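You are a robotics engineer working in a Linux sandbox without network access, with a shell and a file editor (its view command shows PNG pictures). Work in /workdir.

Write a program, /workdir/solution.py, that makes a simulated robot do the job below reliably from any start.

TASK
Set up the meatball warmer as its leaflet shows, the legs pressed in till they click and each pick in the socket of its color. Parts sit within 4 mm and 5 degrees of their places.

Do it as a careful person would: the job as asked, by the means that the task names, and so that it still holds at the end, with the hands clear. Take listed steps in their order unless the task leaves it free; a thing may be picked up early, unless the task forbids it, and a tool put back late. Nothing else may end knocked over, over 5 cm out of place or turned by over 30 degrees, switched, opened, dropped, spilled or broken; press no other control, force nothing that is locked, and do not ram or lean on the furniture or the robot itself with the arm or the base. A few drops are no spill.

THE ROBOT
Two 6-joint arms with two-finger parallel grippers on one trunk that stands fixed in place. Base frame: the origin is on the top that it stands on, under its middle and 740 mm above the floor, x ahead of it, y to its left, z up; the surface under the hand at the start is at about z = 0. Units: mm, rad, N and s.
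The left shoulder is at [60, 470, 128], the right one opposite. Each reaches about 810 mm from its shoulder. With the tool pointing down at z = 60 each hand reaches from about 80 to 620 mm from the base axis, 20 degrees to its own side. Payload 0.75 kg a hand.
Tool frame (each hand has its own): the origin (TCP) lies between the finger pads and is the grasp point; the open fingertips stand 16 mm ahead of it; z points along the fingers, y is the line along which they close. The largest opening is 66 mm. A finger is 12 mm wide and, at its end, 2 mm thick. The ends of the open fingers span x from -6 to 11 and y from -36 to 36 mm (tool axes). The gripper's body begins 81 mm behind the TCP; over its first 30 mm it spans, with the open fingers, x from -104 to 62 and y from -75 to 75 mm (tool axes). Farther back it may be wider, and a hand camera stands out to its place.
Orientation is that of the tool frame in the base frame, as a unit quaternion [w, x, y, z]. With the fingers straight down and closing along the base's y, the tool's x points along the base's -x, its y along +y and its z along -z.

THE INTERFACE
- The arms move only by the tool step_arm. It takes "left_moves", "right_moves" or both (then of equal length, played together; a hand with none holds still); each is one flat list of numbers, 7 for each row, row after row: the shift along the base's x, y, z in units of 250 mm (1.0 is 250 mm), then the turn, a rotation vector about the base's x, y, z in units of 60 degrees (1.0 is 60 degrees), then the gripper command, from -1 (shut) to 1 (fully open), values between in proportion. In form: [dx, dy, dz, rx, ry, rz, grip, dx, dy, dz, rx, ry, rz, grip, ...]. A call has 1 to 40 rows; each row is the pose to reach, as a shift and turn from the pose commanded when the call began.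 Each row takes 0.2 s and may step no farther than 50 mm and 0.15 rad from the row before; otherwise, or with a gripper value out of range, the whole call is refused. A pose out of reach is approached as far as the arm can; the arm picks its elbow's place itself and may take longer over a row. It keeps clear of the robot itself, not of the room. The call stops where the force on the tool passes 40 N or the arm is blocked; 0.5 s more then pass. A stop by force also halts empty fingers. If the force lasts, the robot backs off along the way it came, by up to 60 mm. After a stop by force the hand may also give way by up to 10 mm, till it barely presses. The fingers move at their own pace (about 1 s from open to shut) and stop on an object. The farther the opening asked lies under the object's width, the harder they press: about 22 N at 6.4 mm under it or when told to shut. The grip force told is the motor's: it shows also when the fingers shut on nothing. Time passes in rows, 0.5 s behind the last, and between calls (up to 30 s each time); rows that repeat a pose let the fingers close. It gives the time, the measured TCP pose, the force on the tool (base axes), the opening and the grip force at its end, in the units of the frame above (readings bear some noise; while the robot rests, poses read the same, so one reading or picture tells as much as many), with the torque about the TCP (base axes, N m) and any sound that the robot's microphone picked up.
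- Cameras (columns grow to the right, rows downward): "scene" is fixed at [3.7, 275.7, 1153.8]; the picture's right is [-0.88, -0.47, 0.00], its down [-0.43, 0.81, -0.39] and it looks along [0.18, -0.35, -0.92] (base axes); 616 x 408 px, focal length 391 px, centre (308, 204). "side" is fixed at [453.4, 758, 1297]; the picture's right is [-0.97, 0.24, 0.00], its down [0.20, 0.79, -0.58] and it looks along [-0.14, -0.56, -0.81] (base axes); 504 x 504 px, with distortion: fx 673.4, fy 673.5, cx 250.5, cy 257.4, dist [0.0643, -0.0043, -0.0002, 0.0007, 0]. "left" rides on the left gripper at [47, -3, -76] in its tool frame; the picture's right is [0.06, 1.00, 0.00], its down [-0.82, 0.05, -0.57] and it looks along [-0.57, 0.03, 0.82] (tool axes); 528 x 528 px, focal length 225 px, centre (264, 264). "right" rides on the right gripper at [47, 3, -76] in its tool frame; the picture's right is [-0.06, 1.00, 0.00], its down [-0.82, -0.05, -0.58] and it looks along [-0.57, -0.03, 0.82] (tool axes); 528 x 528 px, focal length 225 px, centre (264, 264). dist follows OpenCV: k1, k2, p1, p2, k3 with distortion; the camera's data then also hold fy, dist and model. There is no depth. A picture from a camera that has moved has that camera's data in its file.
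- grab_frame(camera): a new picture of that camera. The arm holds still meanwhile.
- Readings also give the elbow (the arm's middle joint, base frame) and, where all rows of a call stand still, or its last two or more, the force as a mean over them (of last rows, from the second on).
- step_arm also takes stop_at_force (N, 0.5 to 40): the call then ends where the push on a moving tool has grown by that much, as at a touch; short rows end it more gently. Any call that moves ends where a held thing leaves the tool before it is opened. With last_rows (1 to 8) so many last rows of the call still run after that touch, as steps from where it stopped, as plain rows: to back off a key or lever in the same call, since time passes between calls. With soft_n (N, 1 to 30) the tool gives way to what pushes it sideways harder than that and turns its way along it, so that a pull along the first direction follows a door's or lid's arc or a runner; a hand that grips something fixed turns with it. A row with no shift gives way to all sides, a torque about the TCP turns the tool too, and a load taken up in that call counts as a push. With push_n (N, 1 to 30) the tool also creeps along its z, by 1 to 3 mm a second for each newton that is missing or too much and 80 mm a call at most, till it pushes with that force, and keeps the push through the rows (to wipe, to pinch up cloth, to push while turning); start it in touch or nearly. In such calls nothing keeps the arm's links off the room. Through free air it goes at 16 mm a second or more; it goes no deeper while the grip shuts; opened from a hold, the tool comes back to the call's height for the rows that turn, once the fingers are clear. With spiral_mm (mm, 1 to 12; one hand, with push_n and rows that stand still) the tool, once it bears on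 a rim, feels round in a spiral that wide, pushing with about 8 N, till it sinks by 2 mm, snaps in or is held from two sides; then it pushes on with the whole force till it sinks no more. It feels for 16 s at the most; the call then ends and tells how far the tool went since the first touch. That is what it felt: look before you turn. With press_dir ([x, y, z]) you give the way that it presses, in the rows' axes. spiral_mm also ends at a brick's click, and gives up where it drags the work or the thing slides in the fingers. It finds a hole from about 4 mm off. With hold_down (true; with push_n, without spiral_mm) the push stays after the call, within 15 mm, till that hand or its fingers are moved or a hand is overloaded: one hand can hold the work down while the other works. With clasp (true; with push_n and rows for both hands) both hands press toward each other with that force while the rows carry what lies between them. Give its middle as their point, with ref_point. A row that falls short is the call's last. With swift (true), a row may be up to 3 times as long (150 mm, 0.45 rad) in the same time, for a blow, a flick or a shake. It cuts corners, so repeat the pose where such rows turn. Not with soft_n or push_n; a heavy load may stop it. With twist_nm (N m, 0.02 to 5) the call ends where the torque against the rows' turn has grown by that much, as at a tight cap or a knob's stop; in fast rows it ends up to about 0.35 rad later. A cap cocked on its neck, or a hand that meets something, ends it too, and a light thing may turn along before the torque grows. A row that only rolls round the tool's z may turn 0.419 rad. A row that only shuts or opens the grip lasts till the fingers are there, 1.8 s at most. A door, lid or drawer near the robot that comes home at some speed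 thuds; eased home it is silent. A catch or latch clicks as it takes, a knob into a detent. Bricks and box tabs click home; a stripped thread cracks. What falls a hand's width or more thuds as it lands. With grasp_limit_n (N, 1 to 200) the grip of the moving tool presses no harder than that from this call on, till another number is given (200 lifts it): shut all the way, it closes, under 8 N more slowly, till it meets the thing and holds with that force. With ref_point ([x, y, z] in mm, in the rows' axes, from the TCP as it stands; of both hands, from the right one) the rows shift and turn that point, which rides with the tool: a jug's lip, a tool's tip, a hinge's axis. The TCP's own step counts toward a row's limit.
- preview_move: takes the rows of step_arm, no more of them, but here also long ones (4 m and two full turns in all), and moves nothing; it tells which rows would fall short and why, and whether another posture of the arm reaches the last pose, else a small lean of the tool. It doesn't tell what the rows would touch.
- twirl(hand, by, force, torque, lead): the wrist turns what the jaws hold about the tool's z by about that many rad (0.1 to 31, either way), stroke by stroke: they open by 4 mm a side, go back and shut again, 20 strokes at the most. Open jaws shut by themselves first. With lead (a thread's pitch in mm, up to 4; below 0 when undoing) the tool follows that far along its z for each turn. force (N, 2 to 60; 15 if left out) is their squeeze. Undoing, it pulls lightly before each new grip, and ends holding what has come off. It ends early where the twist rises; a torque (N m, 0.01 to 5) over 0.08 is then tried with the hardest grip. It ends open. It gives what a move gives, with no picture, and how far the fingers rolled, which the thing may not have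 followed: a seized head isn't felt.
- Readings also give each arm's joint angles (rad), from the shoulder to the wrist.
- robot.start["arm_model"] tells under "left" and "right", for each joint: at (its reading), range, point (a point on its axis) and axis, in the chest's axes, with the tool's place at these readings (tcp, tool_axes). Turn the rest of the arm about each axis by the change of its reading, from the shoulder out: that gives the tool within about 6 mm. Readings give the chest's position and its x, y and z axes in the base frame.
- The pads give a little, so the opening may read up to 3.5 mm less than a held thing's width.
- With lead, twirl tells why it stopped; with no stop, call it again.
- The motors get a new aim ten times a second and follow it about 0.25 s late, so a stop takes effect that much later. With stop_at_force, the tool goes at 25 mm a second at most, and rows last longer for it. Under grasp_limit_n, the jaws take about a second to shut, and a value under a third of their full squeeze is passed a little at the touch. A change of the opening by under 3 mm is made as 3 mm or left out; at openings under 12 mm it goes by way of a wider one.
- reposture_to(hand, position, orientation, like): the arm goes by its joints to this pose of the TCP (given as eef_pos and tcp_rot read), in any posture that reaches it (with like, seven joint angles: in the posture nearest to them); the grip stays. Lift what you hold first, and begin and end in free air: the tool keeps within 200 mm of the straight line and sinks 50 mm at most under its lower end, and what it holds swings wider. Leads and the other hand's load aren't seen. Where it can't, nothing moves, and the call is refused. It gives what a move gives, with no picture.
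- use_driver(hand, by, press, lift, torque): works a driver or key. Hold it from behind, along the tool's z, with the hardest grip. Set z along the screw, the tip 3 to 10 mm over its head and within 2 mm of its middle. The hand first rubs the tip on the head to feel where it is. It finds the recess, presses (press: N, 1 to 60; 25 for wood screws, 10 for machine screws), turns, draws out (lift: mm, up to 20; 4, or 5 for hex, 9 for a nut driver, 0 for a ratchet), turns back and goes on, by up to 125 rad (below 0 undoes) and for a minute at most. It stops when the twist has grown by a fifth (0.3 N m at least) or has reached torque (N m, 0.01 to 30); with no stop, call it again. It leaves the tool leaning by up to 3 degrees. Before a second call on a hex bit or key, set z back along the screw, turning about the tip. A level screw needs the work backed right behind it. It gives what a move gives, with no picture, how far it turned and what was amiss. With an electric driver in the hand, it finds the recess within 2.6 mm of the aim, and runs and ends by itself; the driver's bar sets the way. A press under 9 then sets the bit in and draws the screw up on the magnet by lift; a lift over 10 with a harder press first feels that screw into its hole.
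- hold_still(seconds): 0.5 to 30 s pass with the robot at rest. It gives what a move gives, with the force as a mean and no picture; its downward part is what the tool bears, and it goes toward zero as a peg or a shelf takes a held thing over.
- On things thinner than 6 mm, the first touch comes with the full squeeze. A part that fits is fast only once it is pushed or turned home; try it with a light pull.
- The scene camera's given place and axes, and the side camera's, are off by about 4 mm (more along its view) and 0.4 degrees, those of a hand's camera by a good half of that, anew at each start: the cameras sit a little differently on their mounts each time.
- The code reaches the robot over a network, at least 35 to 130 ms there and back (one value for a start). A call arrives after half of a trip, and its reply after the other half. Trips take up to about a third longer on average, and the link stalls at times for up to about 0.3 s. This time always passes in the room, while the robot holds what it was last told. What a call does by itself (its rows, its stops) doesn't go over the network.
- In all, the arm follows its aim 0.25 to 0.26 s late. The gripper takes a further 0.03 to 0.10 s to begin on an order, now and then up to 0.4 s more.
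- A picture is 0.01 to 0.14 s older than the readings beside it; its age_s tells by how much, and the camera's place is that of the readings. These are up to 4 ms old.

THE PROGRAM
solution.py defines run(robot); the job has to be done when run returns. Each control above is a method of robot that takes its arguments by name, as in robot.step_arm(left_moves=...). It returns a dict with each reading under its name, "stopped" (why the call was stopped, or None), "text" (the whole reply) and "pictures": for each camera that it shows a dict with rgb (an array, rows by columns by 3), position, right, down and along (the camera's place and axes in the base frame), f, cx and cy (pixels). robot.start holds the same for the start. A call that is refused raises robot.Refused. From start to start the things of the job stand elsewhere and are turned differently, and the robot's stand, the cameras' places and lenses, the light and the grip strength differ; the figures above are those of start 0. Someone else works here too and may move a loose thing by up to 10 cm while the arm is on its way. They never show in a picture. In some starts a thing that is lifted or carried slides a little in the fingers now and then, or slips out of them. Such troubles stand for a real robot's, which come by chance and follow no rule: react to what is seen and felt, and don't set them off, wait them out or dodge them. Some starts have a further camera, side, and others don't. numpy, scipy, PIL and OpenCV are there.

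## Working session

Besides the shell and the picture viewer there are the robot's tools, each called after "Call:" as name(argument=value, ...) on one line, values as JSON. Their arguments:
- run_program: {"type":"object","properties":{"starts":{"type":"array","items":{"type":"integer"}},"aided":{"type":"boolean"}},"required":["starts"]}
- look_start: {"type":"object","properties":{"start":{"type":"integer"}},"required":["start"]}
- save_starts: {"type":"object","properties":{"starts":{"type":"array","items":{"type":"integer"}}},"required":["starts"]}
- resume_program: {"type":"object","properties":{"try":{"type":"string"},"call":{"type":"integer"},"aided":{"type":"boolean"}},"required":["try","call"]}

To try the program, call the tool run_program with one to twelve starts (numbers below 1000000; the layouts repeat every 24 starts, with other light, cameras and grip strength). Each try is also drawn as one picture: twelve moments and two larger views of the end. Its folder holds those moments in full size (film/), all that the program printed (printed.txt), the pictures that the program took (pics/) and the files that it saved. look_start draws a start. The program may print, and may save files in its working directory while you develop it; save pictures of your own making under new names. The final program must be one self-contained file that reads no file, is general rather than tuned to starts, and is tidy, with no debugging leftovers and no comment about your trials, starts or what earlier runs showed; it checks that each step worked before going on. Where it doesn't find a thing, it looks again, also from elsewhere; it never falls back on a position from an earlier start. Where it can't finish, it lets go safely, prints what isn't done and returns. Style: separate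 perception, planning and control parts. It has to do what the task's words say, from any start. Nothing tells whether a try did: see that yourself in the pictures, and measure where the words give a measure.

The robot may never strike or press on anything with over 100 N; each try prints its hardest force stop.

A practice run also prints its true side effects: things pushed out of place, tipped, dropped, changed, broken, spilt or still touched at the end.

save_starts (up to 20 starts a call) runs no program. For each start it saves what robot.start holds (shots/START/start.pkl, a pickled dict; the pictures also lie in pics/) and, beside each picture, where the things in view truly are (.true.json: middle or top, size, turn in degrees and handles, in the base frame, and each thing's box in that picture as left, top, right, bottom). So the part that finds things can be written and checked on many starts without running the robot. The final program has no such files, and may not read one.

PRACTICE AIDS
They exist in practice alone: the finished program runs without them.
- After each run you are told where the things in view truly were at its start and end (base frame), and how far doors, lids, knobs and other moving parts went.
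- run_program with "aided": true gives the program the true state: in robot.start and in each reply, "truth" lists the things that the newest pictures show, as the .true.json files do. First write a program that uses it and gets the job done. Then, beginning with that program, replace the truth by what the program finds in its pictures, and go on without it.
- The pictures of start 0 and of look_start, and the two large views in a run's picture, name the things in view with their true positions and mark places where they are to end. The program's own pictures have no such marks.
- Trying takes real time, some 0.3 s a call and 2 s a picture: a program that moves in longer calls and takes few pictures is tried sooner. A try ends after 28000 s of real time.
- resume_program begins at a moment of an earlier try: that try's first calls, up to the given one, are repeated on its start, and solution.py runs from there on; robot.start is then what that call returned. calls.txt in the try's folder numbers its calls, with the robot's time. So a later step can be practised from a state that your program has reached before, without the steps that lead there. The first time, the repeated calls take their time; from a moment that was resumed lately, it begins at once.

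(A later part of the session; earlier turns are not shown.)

View /workdir/tmp/o.png

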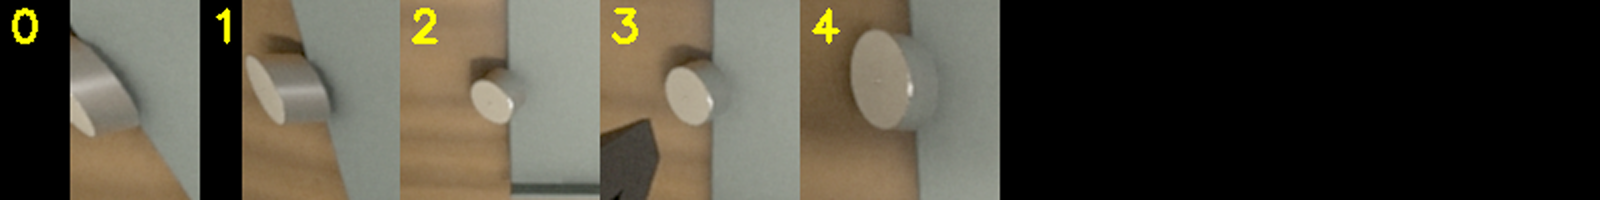

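```bash
cd /workdir && wc -l src/*.py && cat src/a_geometry.py src/b_shapes.py
```

```text
  181 src/a_geometry.py
  213 src/b_shapes.py
  294 src/c_vision.py
  305 src/d_scene.py
  316 src/e_planning.py
  131 src/f_control.py
  383 src/g_job.py
 1823 total
"""Sets up the meatball warmer: cups, tea lights, legs, ring, pot, lid and picks, in that order.

Both arms are first calibrated against the warmer's board. Every part is then found by fitting a
model of its edges to the hand cameras' pictures, taken with a planned grasp, measured again in
the fingers, set into its place and checked there.

Lengths are in mm. A pose is a 4 x 4 matrix; a twist is a shift followed by a rotation vector.
"""
from collections import Counter
from contextlib import suppress
from dataclasses import dataclass, field, replace
from functools import cached_property, partial
from itertools import islice, product

import cv2
import numpy as np
from scipy.optimize import least_squares, linear_sum_assignment
from scipy.spatial.transform import Rotation

# --------------------------------------------------------------------------------------------
# Geometry and kinematics
# --------------------------------------------------------------------------------------------

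DEG = np.pi / 180
UP = np.array([0.0, 0.0, 1.0])
DOWN = np.diag([-1.0, 1.0, -1.0])


def rot_x(angle):
    c, s = np.cos(angle), np.sin(angle)
    return np.array([[1.0, 0, 0], [0, c, -s], [0, s, c]])


def rot_y(angle):
    c, s = np.cos(angle), np.sin(angle)
    return np.array([[c, 0, s], [0, 1.0, 0], [-s, 0, c]])


def rot_z(angle):
    c, s = np.cos(angle), np.sin(angle)
    return np.array([[c, -s, 0], [s, c, 0], [0, 0, 1.0]])


def rotation(vector):
    return cv2.Rodrigues(np.array(vector, float))[0]


def rotation_vector(matrix):
    return Rotation.from_matrix(matrix).as_rotvec()


def pose(position=(0, 0, 0), axes=np.eye(3)):
    result = np.eye(4)
    result[:3, :3], result[:3, 3] = axes, position
    return result


def inverse(frame):
    return pose(-frame[:3, 3] @ frame[:3, :3], frame[:3, :3].T)


def apply(frame, points):
    return np.asarray(points, float) @ frame[:3, :3].T + frame[:3, 3]


def from_twist(twist):
    return pose(twist[:3], rotation(twist[3:]))


def to_twist(frame):
    return np.r_[frame[:3, 3], rotation_vector(frame[:3, :3])]


def shifted(frame, shift):
    return pose(frame[:3, 3] + shift, frame[:3, :3])


def raised(frame, height):
    return shifted(frame, UP * height)


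def turned(frame, angle):
    """The frame turned about its own z."""
    return frame @ pose(axes=rot_z(angle))


def unit(vector):
    return vector / (np.linalg.norm(vector, axis=-1, keepdims=True) + 1e-12)


def wrap(angle, period=2 * np.pi):
    return (angle + period / 2) % period - period / 2


def heading(vector):
    return np.arctan2(vector[1], vector[0])


def tilt_of(frame):
    return np.arccos(np.clip(frame[2, 2], -1, 1))


def swing(start, end):
    """The smallest rotation that takes one direction into another."""
    axis = np.cross(start, end)
    return rotation(unit(axis) * np.arctan2(np.linalg.norm(axis), start @ end))


def levelled(frame):
    return pose(frame[:3, 3], swing(frame[:3, 2], UP) @ frame[:3, :3])


def flat_distance(a, b):
    return np.linalg.norm(a[:2, 3] - b[:2, 3])


def tool_axes(yaw, lean=0.0):
    """Fingers down, then leaning away from the hand camera, towards the heading yaw."""
    return rot_z(yaw) @ rot_y(-lean) @ DOWN


SHOULDERS = {"left": np.array([60.0, 470, 128]), "right": np.array([60.0, -470, 128])}
UPPER_ARM = np.array([60.0, 0, 300])
FOREARM, HAND = 300.0, 199.8
MAX_OPENING = 66.0
# Narrower than the true ranges: clear of the stops, the stretched elbow and the straight wrist.
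JOINT_LOW = np.array([-1.6, -1.7, 0.45, -2.9, 0.25, -2.95])
JOINT_HIGH = np.array([1.6, 1.15, 3.0, 2.9, 2.1, 2.95])
WAIST_INWARD = 1.315


def forward(side, joints):
    """The tool's pose at these six joint angles."""
    upper = rot_z(joints[0]) @ rot_y(joints[1])
    fore = upper @ rot_y(joints[2])
    axes = fore @ rot_z(joints[3]) @ rot_y(joints[4]) @ rot_z(joints[5])
    return pose(SHOULDERS[side] + upper @ UPPER_ARM + FOREARM * fore[:, 2] + HAND * axes[:, 2], axes)


def solve_joints(side, tool):
    """Joint angles for a tool pose, elbow up; the arm is stretched where the pose is too far."""
    wrist = tool[:3, 3] - HAND * tool[:3, 2] - SHOULDERS[side]
    upper, kink = np.linalg.norm(UPPER_ARM), np.arctan2(UPPER_ARM[0], UPPER_ARM[2])
    bend = np.arccos(np.clip((wrist @ wrist - upper**2 - FOREARM**2) / (2 * upper * FOREARM), -1, 1))
    waist = heading(wrist)
    shoulder = (np.arctan2(np.hypot(wrist[0], wrist[1]), wrist[2]) - kink
                - np.arctan2(FOREARM * np.sin(bend), upper + FOREARM * np.cos(bend)))
    rest = (rot_z(waist) @ rot_y(shoulder + bend + kink)).T @ tool[:3, :3]
    return np.array([waist, shoulder, bend + kink, heading(rest[:, 2]),
                     np.arccos(np.clip(rest[2, 2], -1, 1)), np.arctan2(rest[2, 1], -rest[2, 0])])


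def joint_room(joints):
    """How far the joints are from the nearest of their limits; below zero, beyond one."""
    return min((joints - JOINT_LOW).min(), (JOINT_HIGH - joints).min())


def forearm_frame(side, joints):
    """A frame at the elbow whose z runs along the forearm."""
    upper = rot_z(joints[0]) @ rot_y(joints[1])
    return pose(SHOULDERS[side] + upper @ UPPER_ARM, upper @ rot_y(joints[2]))


def straight(start, end):
    """A stroke: a pose for each share of the way, from 0 to 1."""
    turn = rotation_vector(end[:3, :3] @ start[:3, :3].T)
    return lambda share: pose(start[:3, 3] + share * (end[:3, 3] - start[:3, 3]),
                              rotation(share * turn) @ start[:3, :3])


def steps_between(a, b, shift, turn):
    """How many steps of this size it takes from one pose to another."""
    angle = np.arccos(np.clip((np.sum(a[:3, :3] * b[:3, :3]) - 1) / 2, -1, 1))
    return max(np.linalg.norm(a[:3, 3] - b[:3, 3]) / shift, angle / turn)


def waypoints(stroke, shift, turn):
    """Poses along a stroke that begin and end gently and lie no farther apart than given."""
    rough = [stroke(share) for share in np.linspace(0, 1, 7)]
    count = int(np.ceil(9 * max(steps_between(a, b, shift, turn) for a, b in zip(rough, rough[1:])) - 1e-3))
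    return [stroke(share**2 * (3 - 2 * share)) for share in np.linspace(0, 1, count + 1)[1:]]


# --------------------------------------------------------------------------------------------
# Perception: models of the parts
# --------------------------------------------------------------------------------------------

def edge_circle(x, y, z, radius, contrast=0):
    """Edge samples (point, tangent, contrast); contrast is 1 if brighter inside, -1 if darker."""
    count = int(np.clip(radius * 2.2, 8, 64))
    angle = (np.arange(count) + 0.5) * 2 * np.pi / count
    c, s, zero = np.cos(angle), np.sin(angle), np.zeros(count)
    return np.c_[x + radius * c, y + radius * s, zero + z, -s, c, zero, zero + contrast]


def edge_line(start, end, count=None):
    start, end = np.array(start, float), np.array(end, float)
    count = count or int(np.clip(np.linalg.norm(end - start) / 3.5, 2, 20))
    along = (np.arange(count)[:, None] + 0.5) / count
    return np.c_[start + along * (end - start), np.tile(unit(end - start), (count, 1)), np.zeros(count)]


def disc_points(z, radii, count=12):
    angle = np.arange(count) * 2 * np.pi / count
    return np.vstack([np.c_[r * np.cos(angle + k), r * np.sin(angle + k), np.full(count, z)]
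                      for k, r in enumerate(radii)])


def spread_round(radius, count):
    return [radius * rot_z(2 * np.pi * k / count)[:2, 0] for k in range(count)]


@dataclass(eq=False)
class Shape:
    """A rigid thing as the cameras see it, in its own frame."""
    lines: list = field(default_factory=list)   # edge samples that don't depend on the viewpoint
    tubes: list = field(default_factory=list)   # upright: x, y, inner and outer radius, bottom, top
    boxes: list = field(default_factory=list)   # lowest and highest corner
    cones: list = field(default_factory=list)   # on the z axis: bottom, top and the radii there

    def edges(self, eye):
        """The edge samples that can be seen from a point."""
        samples = list(self.lines)
        for x, y, _, radius, bottom, top in self.tubes:
            if top - bottom >= 8:
                count = int(min(20, (top - bottom - 2) / 3.5 + 0.5, 7 * radius))
                samples += self._flanks([x, y], (bottom + 1, top - 1), (radius, radius), eye, count)
        for bottom, top, *radii in self.cones:
            samples += self._flanks([0, 0], (bottom, top), radii, eye, 6)
        for low, high in self.boxes:
            samples += self._box_edges(np.array(low, float), np.array(high, float), eye)
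        samples = np.vstack(samples)
        return samples[~self.hides(samples[:, :3], eye)]

    def hides(self, points, eye, slack=0.35):
        """Which points the thing covers, seen from the eye."""
        hidden = np.zeros(len(points), bool)
        rays = eye - points + 1e-9
        for x, y, inner, outer, bottom, top in self.tubes:
            ends = (np.array([[bottom + slack], [top - slack]]) - points[:, 2]) / rays[:, 2]
            enter, leave = np.sort(np.clip(ends, 0, 1), axis=0)
            offset, flat = points[:, :2] - [x, y], rays[:, :2]
            nearest = np.clip(-(offset * flat).sum(1) / (flat * flat).sum(1), enter, leave)
            near, first, last = (np.linalg.norm(offset + t[:, None] * flat, axis=1)
                                 for t in (nearest, enter, leave))
            through_wall = np.maximum(first, last) > inner + slack if inner else True
            hidden |= (leave > enter) & (near < outer - slack) & through_wall
        for low, high in self.boxes:
            a, b = (np.add(low, slack) - points) / rays, (np.subtract(high, slack) - points) / rays
            hidden |= np.maximum(np.minimum(a, b).max(1), 0) < np.minimum(np.maximum(a, b).min(1), 1)
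        return hidden

    def distance(self, points):
        """How far each point is from the thing; below zero inside it."""
        gaps = []
        for x, y, inner, outer, bottom, top in self.tubes:
            radius = np.hypot(points[:, 0] - x, points[:, 1] - y)
            gaps.append([np.maximum(radius - outer, inner - radius if inner else -outer),
                         np.maximum(bottom - points[:, 2], points[:, 2] - top), np.full(len(points), -1e3)])
        for low, high in self.boxes:
            gaps.append(np.maximum(low - points, points - high).T)
        gaps = np.array(gaps)
        return (np.sqrt((np.maximum(gaps, 0)**2).sum(1)) + np.minimum(gaps.max(1), 0)).min(0)

    @cached_property
    def skin(self):
        """Points spread over the thing's outside."""
        points = [edge_circle(x, y, z, outer)[::2, :3] for x, y, _, outer, bottom, top in self.tubes
                  for z in np.linspace(bottom, top, 2 + int((top - bottom) / 25))]
        for low, high in self.boxes:
            points.append(list(product(*(np.linspace(a, b, 3) for a, b in zip(low, high)))))
        return np.vstack(points)

    @cached_property
    def centre(self):
        return (self.skin.min(0) + self.skin.max(0)) / 2

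    @cached_property
    def radius(self):
        return np.linalg.norm(self.skin - self.centre, axis=1).max()

    @staticmethod
    def _flanks(axis, heights, radii, eye, count):
        offset = eye[:2] - axis
        distance = np.linalg.norm(offset)
        if distance < 1.3 * radii[1]:
            return []
        angles = heading(offset) + np.arccos(radii[1] / distance) * np.array([-1, 1])
        return [edge_line(*np.c_[axis + np.outer(radii, rot_z(angle)[:2, 0]), heights], count)
                for angle in angles]

    @staticmethod
    def _box_edges(low, high, eye):
        lines = []
        facing, corner = np.array([eye < low, eye > high]), np.array([low, high])
        for along, a, b in ((0, 1, 2), (1, 2, 0), (2, 0, 1)):
            for i, j in ((0, 0), (0, 1), (1, 0), (1, 1)):
                if facing[i, a] != facing[j, b]:
                    ends = corner.copy()
                    ends[:, a], ends[:, b] = corner[i, a], corner[j, b]
                    lines.append(edge_line(*ends, max(5, int((high - low)[along] / 4))))
        return lines


def finger_shape(opening):
    """The outlines of both fingertips, in the tool's frame."""
    lines = []
    for side in (-1, 1):
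        tip, toe, heel, back = (np.array([[8.6, 1.5, 16.05], [-1.4, 0, 16.2], [-26.3, 6.9, -52.3],
                                          [15.5, 17.7, -19.7]]) + [0, opening / 2, 0]) * [1, side, 1]
        end = np.array([tip[0], toe[1], tip[2]])
        lines += [edge_line(toe + 0.05 * (heel - toe), toe + 0.8 * (heel - toe)),
                  edge_line(tip + 0.08 * (back - tip), back, 20),
                  edge_line(end + 0.15 * (toe - end), toe + 0.15 * (end - toe), 6)]
    return Shape(lines)


def hand_shape(opening):
    """Boxes round the fingers, the gripper's body, its camera and the wrist."""
    boxes = [((-25, -75, -105), (30, 75, -75)), ((30, -25, -100), (62, 25, -66)),
             ((-108, -25, -140), (-25, 25, -95)), ((-32, -32, -230), (32, 32, -105))]
    for front, back in ((0, 7), (7, 18), (18, 36), (36, 62), (62, 91)):
        low, high = max(-1.4 - 0.37 * back, -30), min(8.6 + 0.2 * back, 26)
        inside, outside = opening / 2, opening / 2 + min(1.5 + 0.45 * back, 24)
        boxes += [((low, inside, 16.2 - back), (high, outside, 16.2 - front)),
                  ((low, -outside, 16.2 - back), (high, -inside, 16.2 - front))]
    return Shape(boxes=boxes)


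def hand_spheres(opening):
    """Spheres (x, y, z, radius) that fill the hand, its bulky end with room to spare."""
    spheres = [[x, y, -92, 24] for x in (-10, 15) for y in (-58, -25, 25, 58)]
    spheres += [[50, -10, -80, 24], [50, 10, -80, 24], [-84, 0, -122, 34], [-45, 0, -122, 34]]
    spheres += [[0, 0, z, 40] for z in (-140, -180, -215)]
    for back in (1, 3.5, 7, 11, 16, 23, 32, 43, 56, 72):
        radius = min(0.75 + 0.24 * back, 12)
        across = np.linspace(-1.6 - 0.37 * back + radius, 8.8 + 0.2 * back - radius, 3)
        spheres += [[x, side * (opening / 2 + radius), 16.2 - back, radius] for x in across for side in (-1, 1)]
    return np.array(spheres)


# The board's frame: on the table under its middle, x away from the lettering.
BOARD_HALF, BOARD_TOP = np.array([89.8, 134.8]), 20.0
CUP_SEATS = [np.array([8.0, y]) for y in (27, -27)]
LEG_SEATS, LEG_SOCKET_TOP = spread_round(66, 3), 34.4
PICK_SEATS, PICK_SOCKET_TOP = [np.array([x, y]) for y in (-115.0, 115.0) for x in (55, 0, -55)], 48.5


def board_shape():
    corners = [[*(BOARD_HALF * sign), BOARD_TOP] for sign in ((1, 1), (-1, 1), (-1, -1), (1, -1))]
    shape = Shape([edge_line(corners[k - 1], corners[k]) for k in range(4)])
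    for seat in CUP_SEATS:
        shape.lines += [edge_circle(*seat, 24.3, 26.45, 1)[::2], edge_circle(*seat, 24.3, 24.4, -1)[::2]]
    for seat in LEG_SEATS:
        shape.lines += [edge_circle(*seat, LEG_SOCKET_TOP, 9.3, 1), edge_circle(*seat, 33.5, 4.7, -1)]
        shape.tubes.append((*seat, 4.7, 9.3, 27, LEG_SOCKET_TOP))
    for seat in PICK_SEATS:
        shape.lines += [edge_circle(*seat, PICK_SOCKET_TOP, 8.4), edge_circle(*seat, 46.4, 2.3, -1)]
        shape.tubes.append((*seat, 5.5, 8.4, BOARD_TOP, PICK_SOCKET_TOP))
    return shape


BOARD = board_shape()

TRAY_HALF, TRAY_TOP = np.array([164.0, 128.8]), 10.0
TRAY = Shape([edge_line([*(TRAY_HALF * a), TRAY_TOP], [*(TRAY_HALF * b), TRAY_TOP], 40)
              for a, b in (((1, 1), (-1, 1)), ((-1, 1), (-1, -1)), ((-1, -1), (1, -1)))])

CUP = Shape([edge_circle(0, 0, z, radius) for z, radius in ((13.65, 22.83), (12.1, 20.1), (4.4, 19.8), (0.3, 22.8))],
            [(0, 0, 19.9, 22.8, 6, 13.5), (0, 0, 19.9, 22.8, 0, 7), (0, 0, 0, 22.8, 0, 4.2)])
TEA_LIGHT = Shape([edge_circle(0, 0, 20.6, 18.9), edge_circle(0, 0, 0, 18.9)], [(0, 0, 0, 18.9, 0, 20.6)])
LEG = Shape([edge_circle(0, 0, z, radius) for z, radius in ((70.6, 2), (69.1, 3.3), (62.4, 7.3), (12.3, 7.3))],
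            [(0, 0, 0, 3.35, 61, 69.1), (0, 0, 0, 7.3, 12.3, 62.4), (0, 0, 0, 4.4, 0, 13)])
LID = Shape([edge_circle(0, 0, z, radius) for z, radius in ((9.1, 58.85), (42.4, 12), (30.3, 13.8))],
            [(0, 0, 0, 13.8, 30, 40.5), (0, 0, 0, 58.5, 7, 9), (0, 0, 0, 53, 0, 7), (0, 0, 0, 42, 9, 15),
             (0, 0, 0, 24, 15, 21)])
POT = Shape([edge_circle(0, 0, 69.2, 57.5, 1), edge_circle(0, 0, 69.2, 55, -1), edge_circle(0, 0, 9.7, 56.9)],
            [(0, 0, 55, 57.8, 10, 69), (0, 0, 0, 56.8, 9.7, 12), (0, 0, 0, 41, 0, 7)],
            [((57, -15.6, 51), (77.8, 15.6, 60)), ((-77.8, -15.6, 51), (-57, 15.6, 60))])
PICK = Shape([edge_circle(0, 0, -0.2, 0.55)], [(0, 0, 0, 1.45, 6, 76), (0, 0, 0, 0.5, 0, 6)],
             [((-5.66, -5.66, 75.1), (5.66, 5.66, 124.3))], [(-0.3, 6, 0.55, 1.5)])


def ring_shape():
    shape = Shape([edge_circle(0, 0, z, radius) for z, radius in ((9, 60.25), (9, 43.8), (1.9, 42.4), (0, 60.25))],
                  [(0, 0, 42.4, 60.2, 0, 7.5)])
    for lug in LEG_SEATS:
        rim = edge_circle(*lug, 8.8, 10.3)
        shape.lines += [rim[np.linalg.norm(rim[:, :2], axis=1) > 61], edge_circle(*lug, 8.8, 5.7)]
        shape.tubes.append((*lug, 4.2, 10.3, 0, 7.5))
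    return shape


RING = ring_shape()
```

```bash
cd /workdir && cat src/c_vision.py
```

```text
# --------------------------------------------------------------------------------------------
# Perception: pictures and model fitting
# --------------------------------------------------------------------------------------------

def camera_pose(picture):
    """Where a picture's camera is said to be."""
    u, _, v = np.linalg.svd(np.array([picture["right"], picture["down"], picture["along"]], float).T)
    return pose(picture["position"], u @ v)


class View:
    """A picture with the pose of its camera and the part of it that is free to use."""
    DIRECTIONS = 8

    def __init__(self, picture, camera=None):
        self.rgb = np.asarray(picture["rgb"])
        self.camera = camera_pose(picture) if camera is None else camera
        self.focal = np.array([picture["f"], picture.get("fy", picture["f"])])
        self.centre = np.array([picture["cx"], picture["cy"]]) - 0.5
        self.distortion = picture.get("dist")
        self.tone = cv2.GaussianBlur(np.sqrt(self.rgb.astype(np.float32) + 8), (0, 0), 0.7)
        self.free = np.zeros(self.rgb.shape[:2], np.uint8)
        self.free[3:-3, 3:-3] = 1
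        self.grey = np.ones(3)
        self.blockers = []
        self.side = self.joints = self.tool = None     # of the arm that carries the camera
        self.correction = pose()                       # from where the arm was thought to be
        self._edge_maps = None

    def correct(self, correction):
        self.camera, self.tool, self.correction = (correction @ frame for frame in
                                                   (self.camera, self.tool, self.correction))

    def project(self, points):
        local = (np.asarray(points, float) - self.camera[:3, 3]) @ self.camera[:3, :3]
        flat = local[..., :2] / np.maximum(local[..., 2:], 1e-3)
        if self.distortion is not None:
            square = (flat * flat).sum(-1, keepdims=True)
            flat = flat * (1 + self.distortion[0] * square + self.distortion[1] * square**2)
        return np.clip(flat * self.focal + self.centre, -5000, 5000)

    def index(self, pixels):
        height, width = self.free.shape
        whole = np.rint(pixels).astype(int)
        return np.clip(whole[..., 1], 0, height - 1), np.clip(whole[..., 0], 0, width - 1)

    def sees(self, points):
        """Which points lie in the free part of the picture, behind none of the known things."""
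        seen = self.free[self.index(self.project(points))] > 0
        for shape, frame in self.blockers:
            back = inverse(frame)
            seen &= ~shape.hides(apply(back, points), apply(back, self.camera[:3, 3]), -0.8)
        return seen

    def mask_fingers(self, opening):
        for side in (-1, 1):
            tip = [[10, -1, 17], [-3, -1, 17], [-29, 5, -53], [17, 19, -20], [-29, 30, -53], [23, 30, -40]]
            root = [[x, y, z] for x in (-28, 26) for y in (6, 45) for z in (-45, -70)]
            for corners in (tip, root):
                points = apply(self.tool, (np.array(corners) + [0, opening / 2, 0]) * [1, side, 1])
                cv2.fillConvexPoly(self.free, cv2.convexHull(self.project(points).astype(np.int32)), 0)

    def colours(self, points):
        """The colours at these points, as shares of those of the board's grey top."""
        return (np.maximum(self.tone[self.index(self.project(points))]**2 - 8, 0) + 3) / self.grey

    def edge_maps(self):
        """Per direction, how near each pixel is to an edge that runs across it."""
        if self._edge_maps is None:
            soft = cv2.GaussianBlur(self.tone, (0, 0), 0.8)
            across, down = cv2.Sobel(soft, -1, 1, 0) / 8, cv2.Sobel(soft, -1, 0, 1) / 8
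            maps = []
            for angle in np.arange(self.DIRECTIONS) * np.pi / self.DIRECTIONS:
                slope = np.linalg.norm(across * float(np.cos(angle)) + down * float(np.sin(angle)), axis=2)
                near = cv2.dilate(slope**2 / (slope**2 + 0.1), np.ones((2, 2)))
                maps.append(cv2.GaussianBlur(near, (0, 0), 1.3) * self.free)
            self._edge_maps = np.array(maps)
        return self._edge_maps

    def outline(self, shape, frame):
        """A shape's edge samples with their pixels and their normals in the picture."""
        samples = shape.edges(apply(inverse(frame), self.camera[:3, 3]))
        points = apply(frame, samples[:, :3])
        pixels = self.project(points)
        tangents = unit(self.project(points + 0.1 * samples[:, 3:6] @ frame[:3, :3].T) - pixels)
        return samples, pixels, np.c_[-tangents[:, 1], tangents[:, 0]]

    def match(self, shape, frame, reach):
        """For each sample in sight, the likeliest edge within reach pixels along its normal."""
        samples, pixels, normals = self.outline(shape, frame)
        seen = self.sees(apply(frame, samples[:, :3]))
        samples, pixels, normals = samples[seen], pixels[seen], normals[seen]
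        if not seen.any():
            return Matches(self, samples[:, :3], pixels, normals, np.zeros(0), np.zeros(0), len(seen))
        steps = np.arange(-reach - 0.5, reach + 0.6, 0.5)
        profile = 0
        for aside in (-1, 0, 1):
            start = pixels + aside * normals[:, ::-1] * [1, -1]
            grid = (start[:, None] + steps[None, :, None] * normals[:, None]).astype(np.float32)
            profile = profile + cv2.remap(self.tone, grid[..., 0], grid[..., 1], cv2.INTER_CUBIC,
                                          borderMode=cv2.BORDER_REPLICATE) / 3
        steps, slope = steps[1:-1], profile[:, 2:] - profile[:, :-2]
        strength = np.where(samples[:, 6:] * slope.sum(2) > 0, 0, np.linalg.norm(slope, axis=2))
        peak = np.zeros(strength.shape, bool)
        peak[:, 1:-1] = (strength[:, 1:-1] >= strength[:, :-2]) & (strength[:, 1:-1] > strength[:, 2:])
        merit = peak * strength / (strength + 1) * np.exp(-(steps / reach)**2)
        row, best = np.arange(len(merit)), np.clip(merit.argmax(1), 1, len(steps) - 2)
        before, at, after = (strength[row, best + k] for k in (-1, 0, 1))
        miss = steps[best] + 0.25 * np.clip((before - after) / (before - 2 * at + after - 1e-9), -1, 1)
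        weight = peak[row, best] * at**2 / (at**2 + 0.2)
        return Matches(self, samples[:, :3], pixels + miss[:, None] * normals, normals, weight, miss, len(seen))


@dataclass
class Matches:
    view: View
    points: np.ndarray
    pixels: np.ndarray
    normals: np.ndarray
    weights: np.ndarray
    misses: np.ndarray
    expected: int

    def linearise(self, frame):
        """Misses in pixels, and how they change with a twist of the frame."""
        points = apply(frame, self.points)
        pixels = self.view.project(points)
        slope = np.stack([((self.view.project(points + 0.05 * axis) - pixels) * self.normals).sum(1) / 0.05
                          for axis in frame[:3, :3].T], axis=1)
        return ((pixels - self.pixels) * self.normals).sum(1), np.c_[slope, np.cross(self.points, slope)]


@dataclass
class Fit:
    frame: np.ndarray
    score: float              # the share of the edges in sight that were found
    in_sight: float           # the share of the edges that were in sight
    information: np.ndarray


def spread(shift, turn):
    """A covariance of twists from standard deviations in mm and in degrees."""
    return np.diag(np.r_[np.broadcast_to(shift, 3), np.broadcast_to(turn, 3) * DEG]**2)


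def about(pivot, twists):
    """Twists of a frame, from twists given in a pivot frame that rides on it."""
    shifts, turns = twists[:, :3] @ pivot[:3, :3].T, twists[:, 3:] @ pivot[:3, :3].T
    return np.c_[shifts + np.cross(pivot[:3, 3], turns), turns]


def refine(views, shape, frame, prior, covariance, reaches=(5, 3, 2, 2)):
    """Moves a shape onto the edges near it, held back by a prior pose."""
    stiffness = np.linalg.inv(covariance)
    information = np.zeros((6, 6))
    for reach in reaches:
        matches = [view.match(shape, frame, reach) for view in views]
        for _ in range(3):
            miss, slope = (np.concatenate(parts) for parts in zip(*(m.linearise(frame) for m in matches)))
            weight = np.concatenate([m.weights for m in matches]) / (1 + (4 * miss / reach)**2) * 4 / reach
            information = slope.T @ (weight[:, None] * slope)
            pull = slope.T @ (weight * miss) + stiffness @ to_twist(inverse(prior) @ frame)
            frame = frame @ from_twist(-np.linalg.solve(information + stiffness, pull))
    matches = [view.match(shape, frame, 2) for view in views]
    seen = sum(len(m.weights) for m in matches)
    found = sum((m.weights * np.exp(-m.misses**2)).sum() for m in matches)
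    return Fit(frame, found / (seen + 4), seen / sum(m.expected for m in matches), information)


def rough_scores(views, shape, frame, twists):
    """How well a shape lies on edges at many poses near one frame."""
    turns = Rotation.from_rotvec(twists[:, 3:]).as_matrix()
    total, count = np.zeros(len(twists)), np.zeros(len(twists))
    expected = 0
    for view in views:
        samples, _, normals = view.outline(shape, frame)
        keep = np.linspace(0, len(samples) - 1, min(len(samples), 160)).astype(int)
        direction = np.rint(heading(normals[keep].T) / np.pi * view.DIRECTIONS).astype(int) % view.DIRECTIONS
        points = samples[keep, :3] @ turns.transpose(0, 2, 1) + twists[:, None, :3]
        index = view.index(view.project(apply(frame, points)))
        total += view.edge_maps()[(direction, *index)].sum(1)
        count += view.free[index].sum(1)
        expected += len(keep)
    return total / (count + 0.15 * expected)


def track(views, shape, prior, covariance, tries=1500, starts=4, pivot=pose()):
    """The best fit of a shape within the given uncertainty round a pose."""
    random = np.random.default_rng(0)
    root = about(pivot, np.linalg.cholesky(covariance).T)
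    covariance = root.T @ root
    twists = random.normal(size=(tries, 6)) @ root
    for scale in (0.35, 0.15, 0):
        best = twists[np.argsort(-rough_scores(views, shape, prior, twists))[:16]]
        twists = np.repeat(best, 30, axis=0) + scale * random.normal(size=(480, 6)) @ root
    frames = [prior] + [prior @ from_twist(twist) for twist in best[::16 // starts]]
    fits = [refine(views, shape, frame, prior, covariance) for frame in frames]
    stiffness = np.linalg.inv(covariance)

    def merit(fit):
        away = to_twist(inverse(prior) @ fit.frame)
        return fit.score - 0.002 * away @ stiffness @ away
    return max(fits, key=merit)


# --------------------------------------------------------------------------------------------
# Perception: calibration of the arms against the board
# --------------------------------------------------------------------------------------------

class Calibration:
    """The board's pose and the errors of both arms, from all hand pictures of the board.

    The unknowns are the board's x, y and yaw and, for each arm, six joint offsets, a shift of the
    hand and a turn of the camera on it.
    """
    ARM_SPREAD = np.r_[np.array([1.2, 0.4, 0.4, 3, 3, 3]) * DEG, 0.7, 0.7, 0.7, np.full(3, 0.15 * DEG)]
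    SPREAD = np.r_[10, 10, 1.5 * DEG, ARM_SPREAD, ARM_SPREAD]
    SLICES = {"left": slice(3, 15), "right": slice(15, 27)}
    NOISE = spread(0.25, 0.07)

    def __init__(self, mounts):
        self.said_mounts, self.mounts = dict(mounts), dict(mounts)
        self.prior, self.values = np.zeros(len(self.SPREAD)), np.zeros(len(self.SPREAD))
        self.covariance = np.diag(self.SPREAD**2)
        self.sightings = []

    def expect_board(self, board):
        self.prior[:3] = self.values[:3] = *board[:2, 3], heading(board[:, 0])

    def fit_mount(self, side, pictures, readings):
        """Finds where the camera sits on the hand from the open fingers in its pictures."""
        said = from_twist(np.mean([to_twist(inverse(tool) @ camera_pose(picture))
                                   for picture, tool in zip(pictures, readings)], axis=0))
        fingers = track([View(picture, said) for picture in pictures], finger_shape(MAX_OPENING), pose(),
                        spread(3, 0.02), starts=2)
        self.said_mounts[side], self.mounts[side] = said, inverse(fingers.frame) @ said

    def view(self, side, picture, opening):
        """A hand camera's picture at its true pose."""
        joints = solve_joints(side, camera_pose(picture) @ inverse(self.said_mounts[side]))
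        view = View(picture, self.camera(side, joints))
        view.side, view.joints, view.tool = side, joints, self.tool(side, joints)
        view.mask_fingers(opening)
        return view

    def learn(self, view):
        """Looks for the board in a hand camera's view and, if it is there, learns from it."""
        fit = track([view], BOARD, self.board(), self._board_uncertainty(view.side, view.joints), tries=4000)
        if fit.score > 0.5:
            self._add(view.side, view.joints, inverse(view.camera) @ fit.frame, fit.information)
        return fit.score > 0.5

    def board(self, values=None):
        x, y, yaw = (self.values if values is None else values)[:3]
        return pose([x, y, 0], rot_z(yaw))

    def tool(self, side, joints, values=None):
        """The true pose of the tool at these joint readings."""
        errors = (self.values if values is None else values)[self.SLICES[side]]
        return forward(side, joints + errors[:6]) @ pose(errors[6:9])

    def joints(self, side, tool):
        """The joint readings at which the tool truly has this pose."""
        errors = self.values[self.SLICES[side]]
        return solve_joints(side, tool @ pose(-errors[6:9])) - errors[:6]

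    def camera(self, side, joints, values=None):
        errors = (self.values if values is None else values)[self.SLICES[side]]
        return self.tool(side, joints, values) @ self.mounts[side] @ pose(axes=rotation(errors[9:]))

    def _board_uncertainty(self, side, joints):
        """The covariance of where the board appears to a hand camera."""
        def appears(values):
            return inverse(self.camera(side, joints, values)) @ self.board(values)
        back = inverse(appears(self.values))
        slope = np.array([to_twist(back @ appears(self.values + step)) / step.sum()
                          for step in np.diag(self.SPREAD * 1e-3)]).T
        return slope @ self.covariance @ slope.T + 4 * self.NOISE

    def _add(self, side, joints, seen, information):
        """Takes in the board's pose as seen in a camera's frame."""
        error = np.linalg.inv(information + 1e-6 * np.eye(6)) + self.NOISE
        self.sightings.append((side, joints, inverse(seen), np.linalg.cholesky(np.linalg.inv(error)).T))
        result = least_squares(self._misses, self.values, x_scale=self.SPREAD, loss="soft_l1", f_scale=2.5,
                               max_nfev=8)
        self.values, self.covariance = result.x, np.linalg.inv(result.jac.T @ result.jac)

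    def _misses(self, values):
        board = self.board(values)
        misses = [weight @ to_twist(back @ inverse(self.camera(side, joints, values)) @ board)
                  for side, joints, back, weight in self.sightings]
        return np.concatenate([(values - self.prior) / self.SPREAD, *misses])
```

```bash
cd /workdir && cat src/d_scene.py
```

```text
# --------------------------------------------------------------------------------------------
# Perception: what is where
# --------------------------------------------------------------------------------------------

@dataclass(eq=False)
class Colour:
    """Ranges of hue (degrees), saturation and brightness (the board's top has 1)."""
    name: str
    hue: tuple = (-40, 320)
    saturation: tuple = (0, 1)
    brightness: tuple = (0.4, 9)

    def fits(self, colours):
        hsv = cv2.cvtColor(colours.reshape(1, -1, 3).astype(np.float32), cv2.COLOR_RGB2HSV)[0]
        hsv[:, 0] = (hsv[:, 0] + 40) % 360 - 40
        low, high = np.array([self.hue, self.saturation, self.brightness]).T
        return ((hsv >= low) & (hsv <= high)).all(1).reshape(colours.shape[:-1])

    def share(self, views, points):
        """For sets of points, the share of their sightings that have this colour."""
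        hits, seen = 0, 0.25 * points.shape[-2]
        for view in views:
            free = view.free[view.index(view.project(points))] > 0
            hits, seen = hits + (self.fits(view.colours(points)) & free).sum(-1), seen + free.sum(-1)
        return hits / seen


RED = Colour("red", (-12, 11), (0.33, 1))
PALETTE = [RED, Colour("orange", (13, 28), (0.5, 1), (1.2, 9)), Colour("yellow", (37, 60), (0.42, 1)),
           Colour("green", (95, 145), (0.2, 1)), Colour("blue", (205, 245), (0.25, 1)),
           Colour("white", saturation=(0, 0.18), brightness=(1.85, 9))]
BROWN = Colour("brown", (12, 28), (0.56, 1), (0.3, 9))
WAX = Colour("cream", (15, 70), (0.04, 0.25), (1.4, 9))
ENAMEL = Colour("cream", (25, 60), (0.1, 0.38), (0.7, 9))
DARK = Colour("dark", saturation=(0, 0.3), brightness=(0.25, 1.1))

UPRIGHT = pose()


def lying(height):
    return pose([0, 0, height], rot_y(90 * DEG))


def axis_points(bottom, top):
    return np.c_[np.zeros((9, 2)), np.roll(np.linspace(bottom, top, 9), -4)]


@dataclass(eq=False)
class Kind:
    name: str
    shape: Shape
    symmetry: int          # how many turns about its axis leave it the same; 0 if it is round
    patch: np.ndarray      # points that show its colour
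    halo: np.ndarray       # points round them that don't
    rests: tuple           # how it can lie on level ground, the likeliest way first

    def alike(self, frame):
        """The poses that can't be told from this one."""
        return [turned(frame, angle) for angle in np.arange(0, 360, 360 / (self.symmetry or 24)) * DEG]


CUPS = Kind("candle cup", CUP, 0, disc_points(12, (5, 15), 6), disc_points(12, (33,)), (UPRIGHT,))
TEA_LIGHTS = Kind("tea light", TEA_LIGHT, 0, disc_points(20.6, (6, 14), 6), disc_points(20.6, (28,)), (UPRIGHT,))
LEGS = Kind("leg", LEG, 0, axis_points(16, 52), disc_points(34, (15,)), (UPRIGHT, lying(7.3)))
RINGS = Kind("pot ring", RING, 3, disc_points(9, (51,), 16), disc_points(9, (30, 72)), (UPRIGHT,))
POTS = Kind("pot", POT, 2, disc_points(68, (25, 49)), disc_points(68, (66,)), (UPRIGHT,))
LIDS = Kind("lid", LID, 0, disc_points(12, (40, 53)), disc_points(9, (68,)), (UPRIGHT,))
PICKS = Kind("pick", PICK, 4, axis_points(80, 120), np.r_[disc_points(100, (14,), 6), [[0, 0, 66], [0, 0, 133]]],
             (lying(5.7),))


@dataclass(eq=False)
class Part:
    kind: Kind
    colour: Colour
    frame: np.ndarray = None     # None while its place is not known
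    placed: bool = False
    guesses: list = field(default_factory=list)        # poses near which to look for it once it is lost
    mishaps: Counter = field(default_factory=Counter)  # per grasp

    def __str__(self):
        return f"{self.colour.name} {self.kind.name}" if self.kind is PICKS else self.kind.name

    @property
    def centre(self):
        return apply(self.frame, self.kind.shape.centre)


TABLE = Shape(boxes=[((-300, -900, -50), (900, 900, 0))])
BOARD_SOLID = Shape(tubes=[(*seat, 24.4, 26.5, BOARD_TOP, 24.3) for seat in CUP_SEATS],
                    boxes=[((*-BOARD_HALF, 0), (*BOARD_HALF, BOARD_TOP))])
SOCKETS = Shape(tubes=BOARD.tubes)
TRAY_SOLID = Shape(boxes=[((*-TRAY_HALF, 0), (*TRAY_HALF, TRAY_TOP)),
                          ((TRAY_HALF[0] - 6, -TRAY_HALF[1], 0), (*TRAY_HALF, 24))])
# The leaflet and the walls, in the board's frame.
RIGHT_WALL = -624.0
LEAFLET = Shape(boxes=[((200, -215, 0), (350, 215, 480))])
ROBOT_BODY = Shape(tubes=[(0, 0, 0, 60, 0, 900)] + [(x, y, 0, radius, 0, top) for x, y, _ in SHOULDERS.values()
                                                    for radius, top in ((92, 45), (65, 170))])
WALLS = Shape(boxes=[((-900, -900, 0), (900, RIGHT_WALL, 900)), ((380, -900, 0), (900, 900, 900))])
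UNSURVEYED = Shape(boxes=[((0, -700, 0), (700, 700, 95))])


def grid(*ranges):
    return np.stack(np.meshgrid(*(np.arange(*limits, dtype=float) for limits in ranges)), -1).reshape(-1, len(ranges))


def places_round(point):
    return point[:2] + grid((-140, 141, 4), (-140, 141, 4))


def best_fit(fits):
    """Of pairs of a pose and its merit, the best."""
    return max(fits, key=lambda fit: fit[1])


def fit_flat(views, shape, outline, centre, places):
    """The best fit of a level thing, tried at places (x, y, degrees) round a frame."""
    twists = np.c_[places[:, :2], np.zeros((len(places), 3)), places[:, 2] * DEG]
    best = twists[np.argsort(-rough_scores(views, outline, centre, twists))[:12]]
    fits = [refine(views, shape, frame, frame, spread([8, 8, 0.1], [0.01, 0.01, 3]), (3, 2, 2))
            for frame in (centre @ from_twist(twist) for twist in best)]
    return max(fits, key=lambda fit: fit.score)


def find_board(view):
    """The board's rough pose, from a picture of the whole table."""
    return fit_flat([view], BOARD, Shape(BOARD.lines[:4]), pose([330, 0, 0]),
                    grid((-120, 120, 6), (-220, 220, 6), (-12, 13, 3)))


def find_tray(views, board, outward):
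    """The tray on one side of the board."""
    return fit_flat(views, TRAY, TRAY, board @ pose([0, 300 * outward, 0]),
                    grid((-60, 61, 4), (-60, 61, 4), (-8, 9, 1.5)))


def board_grey(views, board):
    """The colour that the board's bare top has in one camera's views."""
    points = apply(board, [[x, y, BOARD_TOP] for x in (-45, -25, 40, 70) for y in (-85, -70, 70, 85)])
    return np.median(np.vstack([(view.colours(points) * view.grey)[view.sees(points)] for view in views]), axis=0)


def socket_colours(views, board):
    """Which colour of the palette each pick socket has."""
    tops = [apply(board, disc_points(PICK_SOCKET_TOP, (6.5,)) + [*seat, 0]) for seat in PICK_SEATS]
    shares = np.array([colour.share(views, np.array(tops)) for colour in PALETTE])
    return {PALETTE[row]: PICK_SEATS[column] for row, column in zip(*linear_sum_assignment(-shares))}


class Scene:
    """What is known of the table."""
    PLACES = grid((40, 600, 4), (-640, 640, 4))
    LEAST_MERIT = 0.3

    def __init__(self, calibration):
        self.calibration = calibration
        self.trays = []
        self.parts = ([Part(POTS, ENAMEL), Part(LIDS, RED), Part(RINGS, DARK)]
                      + [Part(kind, colour) for kind, colour in [(CUPS, BROWN), (TEA_LIGHTS, WAX)] * 2]
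                      + [Part(LEGS, DARK) for _ in LEG_SEATS] + [Part(PICKS, colour) for colour in PALETTE])

    @property
    def board(self):
        return self.calibration.board()

    def others(self, without=None):
        return [(part.kind.shape, part.frame) for part in self.parts
                if part is not without and part.frame is not None]

    def obstacles(self, without=None):
        return ([(shape, self.board) for shape in (BOARD_SOLID, SOCKETS, LEAFLET, WALLS)]
                + [(shape, pose()) for shape in (TABLE, ROBOT_BODY)]
                + ([(TRAY_SOLID, tray) for tray in self.trays] or [(UNSURVEYED, pose())]) + self.others(without))

    def ground(self, places):
        """The height of the table, a tray or the board at these places."""
        heights = np.zeros(len(places))
        for frame, half, top in [(self.board, BOARD_HALF, BOARD_TOP)] + [(t, TRAY_HALF, TRAY_TOP) for t in self.trays]:
            heights[(np.abs((places - frame[:2, 3]) @ frame[:2, :2]) < half).all(1)] = top
        return heights

    def at_rest(self, kind, frame):
        """The nearest pose in which a part lies level on the ground."""
        up, rest = max(((option[:3, :3] @ rest[2, :3], rest) for option in kind.alike(frame) for rest in kind.rests),
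                       key=lambda option: option[0][2])
        mark = apply(frame, kind.patch[0])
        height = self.ground(mark[None, :2])[0] + apply(rest, kind.patch[0])[2]
        return pose([*mark[:2], height], swing(up, UP)) @ shifted(frame, -mark)

    def register(self, view, held=()):
        """Corrects the pose of a view from over the board by what it shows of the board."""
        view.blockers = self.others() + list(held)
        fit = track([view], BOARD, self.board, spread(0.7, 0.2), tries=400, starts=2,
                    pivot=inverse(self.board) @ view.tool)
        if fit.score > 0.4:
            view.correct(self.board @ inverse(fit.frame))

    def measure(self, part, views, frame, doubt, pivot=None):
        """Fits a part near a pose; gives the fitted pose and the share of its edges that showed.

        The doubt is about the pivot, or else about the part's centre in the base's axes.
        """
        self._block(views, part)
        shape = part.kind.shape
        fit = track(views, shape, frame, doubt, tries=800, starts=2,
                    pivot=pose(shape.centre, frame[:3, :3].T) if pivot is None else pivot)
        return fit.frame, fit.score

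    def identify(self, part, views, rough):
        """Like measure, for a part whose pose is known only roughly."""
        kind, shape = part.kind, part.kind.shape
        turn = 5 if shape.radius > 50 else 7
        leans = np.array([np.r_[0, 0, 0, *lean, 0] for lean in spread_round(2.5 * turn * DEG, 8)])
        seeds = [rough @ from_twist(twist) for twist in about(pose(shape.centre), leans)]
        self._block(views, part)
        seeds = [rough] + self._likeliest(shape, views, seeds, np.ones(8))[:2]
        frame, merit = best_fit(self.measure(part, views, seed, spread(3.5, turn)) for seed in seeds)
        if tilt_of(frame) > 1:
            doubt = spread([3, 3, 0.3], [0.05, 0.05, turn])
            level = best_fit(self.measure(part, views, self.at_rest(kind, seed), doubt) for seed in (rough, frame))
            return level if level[1] > merit - 0.08 else (frame, merit)
        if kind.symmetry:
            half = np.pi / kind.symmetry
            frame = max((turned(frame, angle) for angle in np.arange(-half, half, 3 * DEG)),
                        key=lambda option: rough_scores(views, shape, option, np.zeros((1, 6)))[0])
            return self.measure(part, views, frame, spread(2, 2))
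        return frame, merit

    def search(self, part, views, places, rests):
        """Looks for a part at these places and where it is guessed; gives its pose, or None."""
        self._block(views, part)
        found = [(None, self.LEAST_MERIT)]
        for frame in part.guesses + [frame for rest in rests for frame in self._suspects(part, views, places, rest)]:
            frame, merit = self.identify(part, views, frame)
            if self._vacant(part, frame):
                support = min(1, len(self.showing(part, views, frame)) / 2)
                found.append((frame, merit * support * np.sqrt(self.colour_share(part, views, frame))))
        return best_fit(found)[0]

    def still_there(self, part, views):
        """Whether a part shows where it is thought to be; true also where it is out of sight."""
        views = self.showing(part, views, part.frame)
        return not views or self.measure(part, views, part.frame, spread(1.2, 1.2))[1] > self.LEAST_MERIT

    def refresh(self, views, beside):
        """Looks for the loose parts beside one, if they are no longer where they were."""
        for part in self.parts:
            if (part is not beside and not part.placed and part.frame is not None
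                    and np.linalg.norm(part.centre - beside.centre) < 200 and not self.still_there(part, views)):
                frame = self.search(part, views, places_round(part.centre), part.kind.rests)
                part.frame = part.frame if frame is None else frame

    def colour_share(self, part, views, frame):
        return part.colour.share(views, apply(frame, part.kind.patch))

    def showing(self, part, views, frame):
        """The views that have a good part of it in sight, from nearby."""
        self._block(views, part)
        points = apply(frame, part.kind.patch)
        return [view for view in views if view.sees(points).mean() > 0.5
                and np.linalg.norm(points[0] - view.camera[:3, 3]) < 480]

    def _block(self, views, part):
        for view in views:
            view.blockers = self.others(part) + [(SOCKETS, self.board)]

    def _vacant(self, part, frame):
        """Whether the part could be there, without reaching into anything."""
        points = apply(frame, np.r_[part.kind.patch, part.kind.shape.skin])
        centre = apply(frame, part.kind.shape.centre)
        return all((shape.distance(apply(inverse(other), points)) < -depth).mean() < 0.08
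                   and np.linalg.norm(apply(other, shape.centre) - centre) > 5
                   for things, depth in ((self.others(part), 1.5), (self.obstacles(part), 6))
                   for shape, other in things)

    def _suspects(self, part, views, places, rest, count=3):
        """The poses at which the part's colour and edges show best."""
        kind = part.kind
        patch, halo = apply(rest, kind.patch), apply(rest, kind.halo)
        marks = np.c_[places, self.ground(places) + patch[0, 2]]
        marks = marks[part.colour.share(views, marks[:, None]) > 0.3]
        for shape, frame in self.obstacles(part):
            marks = marks[shape.distance(apply(inverse(frame), marks)) > 0]
        options, headings = [], np.arange(0, 360, 360 if abs(rest[2, 2]) > 0.9 else 15) * DEG
        for angle in headings if len(marks) else []:
            inside, outside = (marks[:, None] + (points - patch[0]) @ rot_z(angle).T for points in (patch, halo))
            contrast = part.colour.share(views, inside) - 0.6 * part.colour.share(views, outside)
            for _ in range(4 + 36 // len(headings)):
                best = contrast.argmax()
                options.append((contrast[best], pose(marks[best], rot_z(angle)) @ shifted(rest, -patch[0])))
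                contrast[np.linalg.norm(marks - marks[best], axis=1) < 16] = -1
        options.sort(key=lambda option: -option[0])
        options = list(islice((option for option in options if option[0] > 0.15 and self._vacant(part, option[1])
                               and self.showing(part, views, option[1])), 30))
        return self._likeliest(kind.shape, views, *zip(*[option[::-1] for option in options]))[:count] if options else []

    @staticmethod
    def _likeliest(shape, views, frames, weights):
        """The frames, in the order of how well the shape lies on edges near them."""
        twists = about(pose(shape.centre), np.random.default_rng(0).normal(size=(200, 6)) @ spread(3, 5)**0.5)
        scores = [weight * rough_scores(views, shape, frame, twists).max() for frame, weight in zip(frames, weights)]
        return [frames[index] for index in np.argsort(scores)[::-1]]
```

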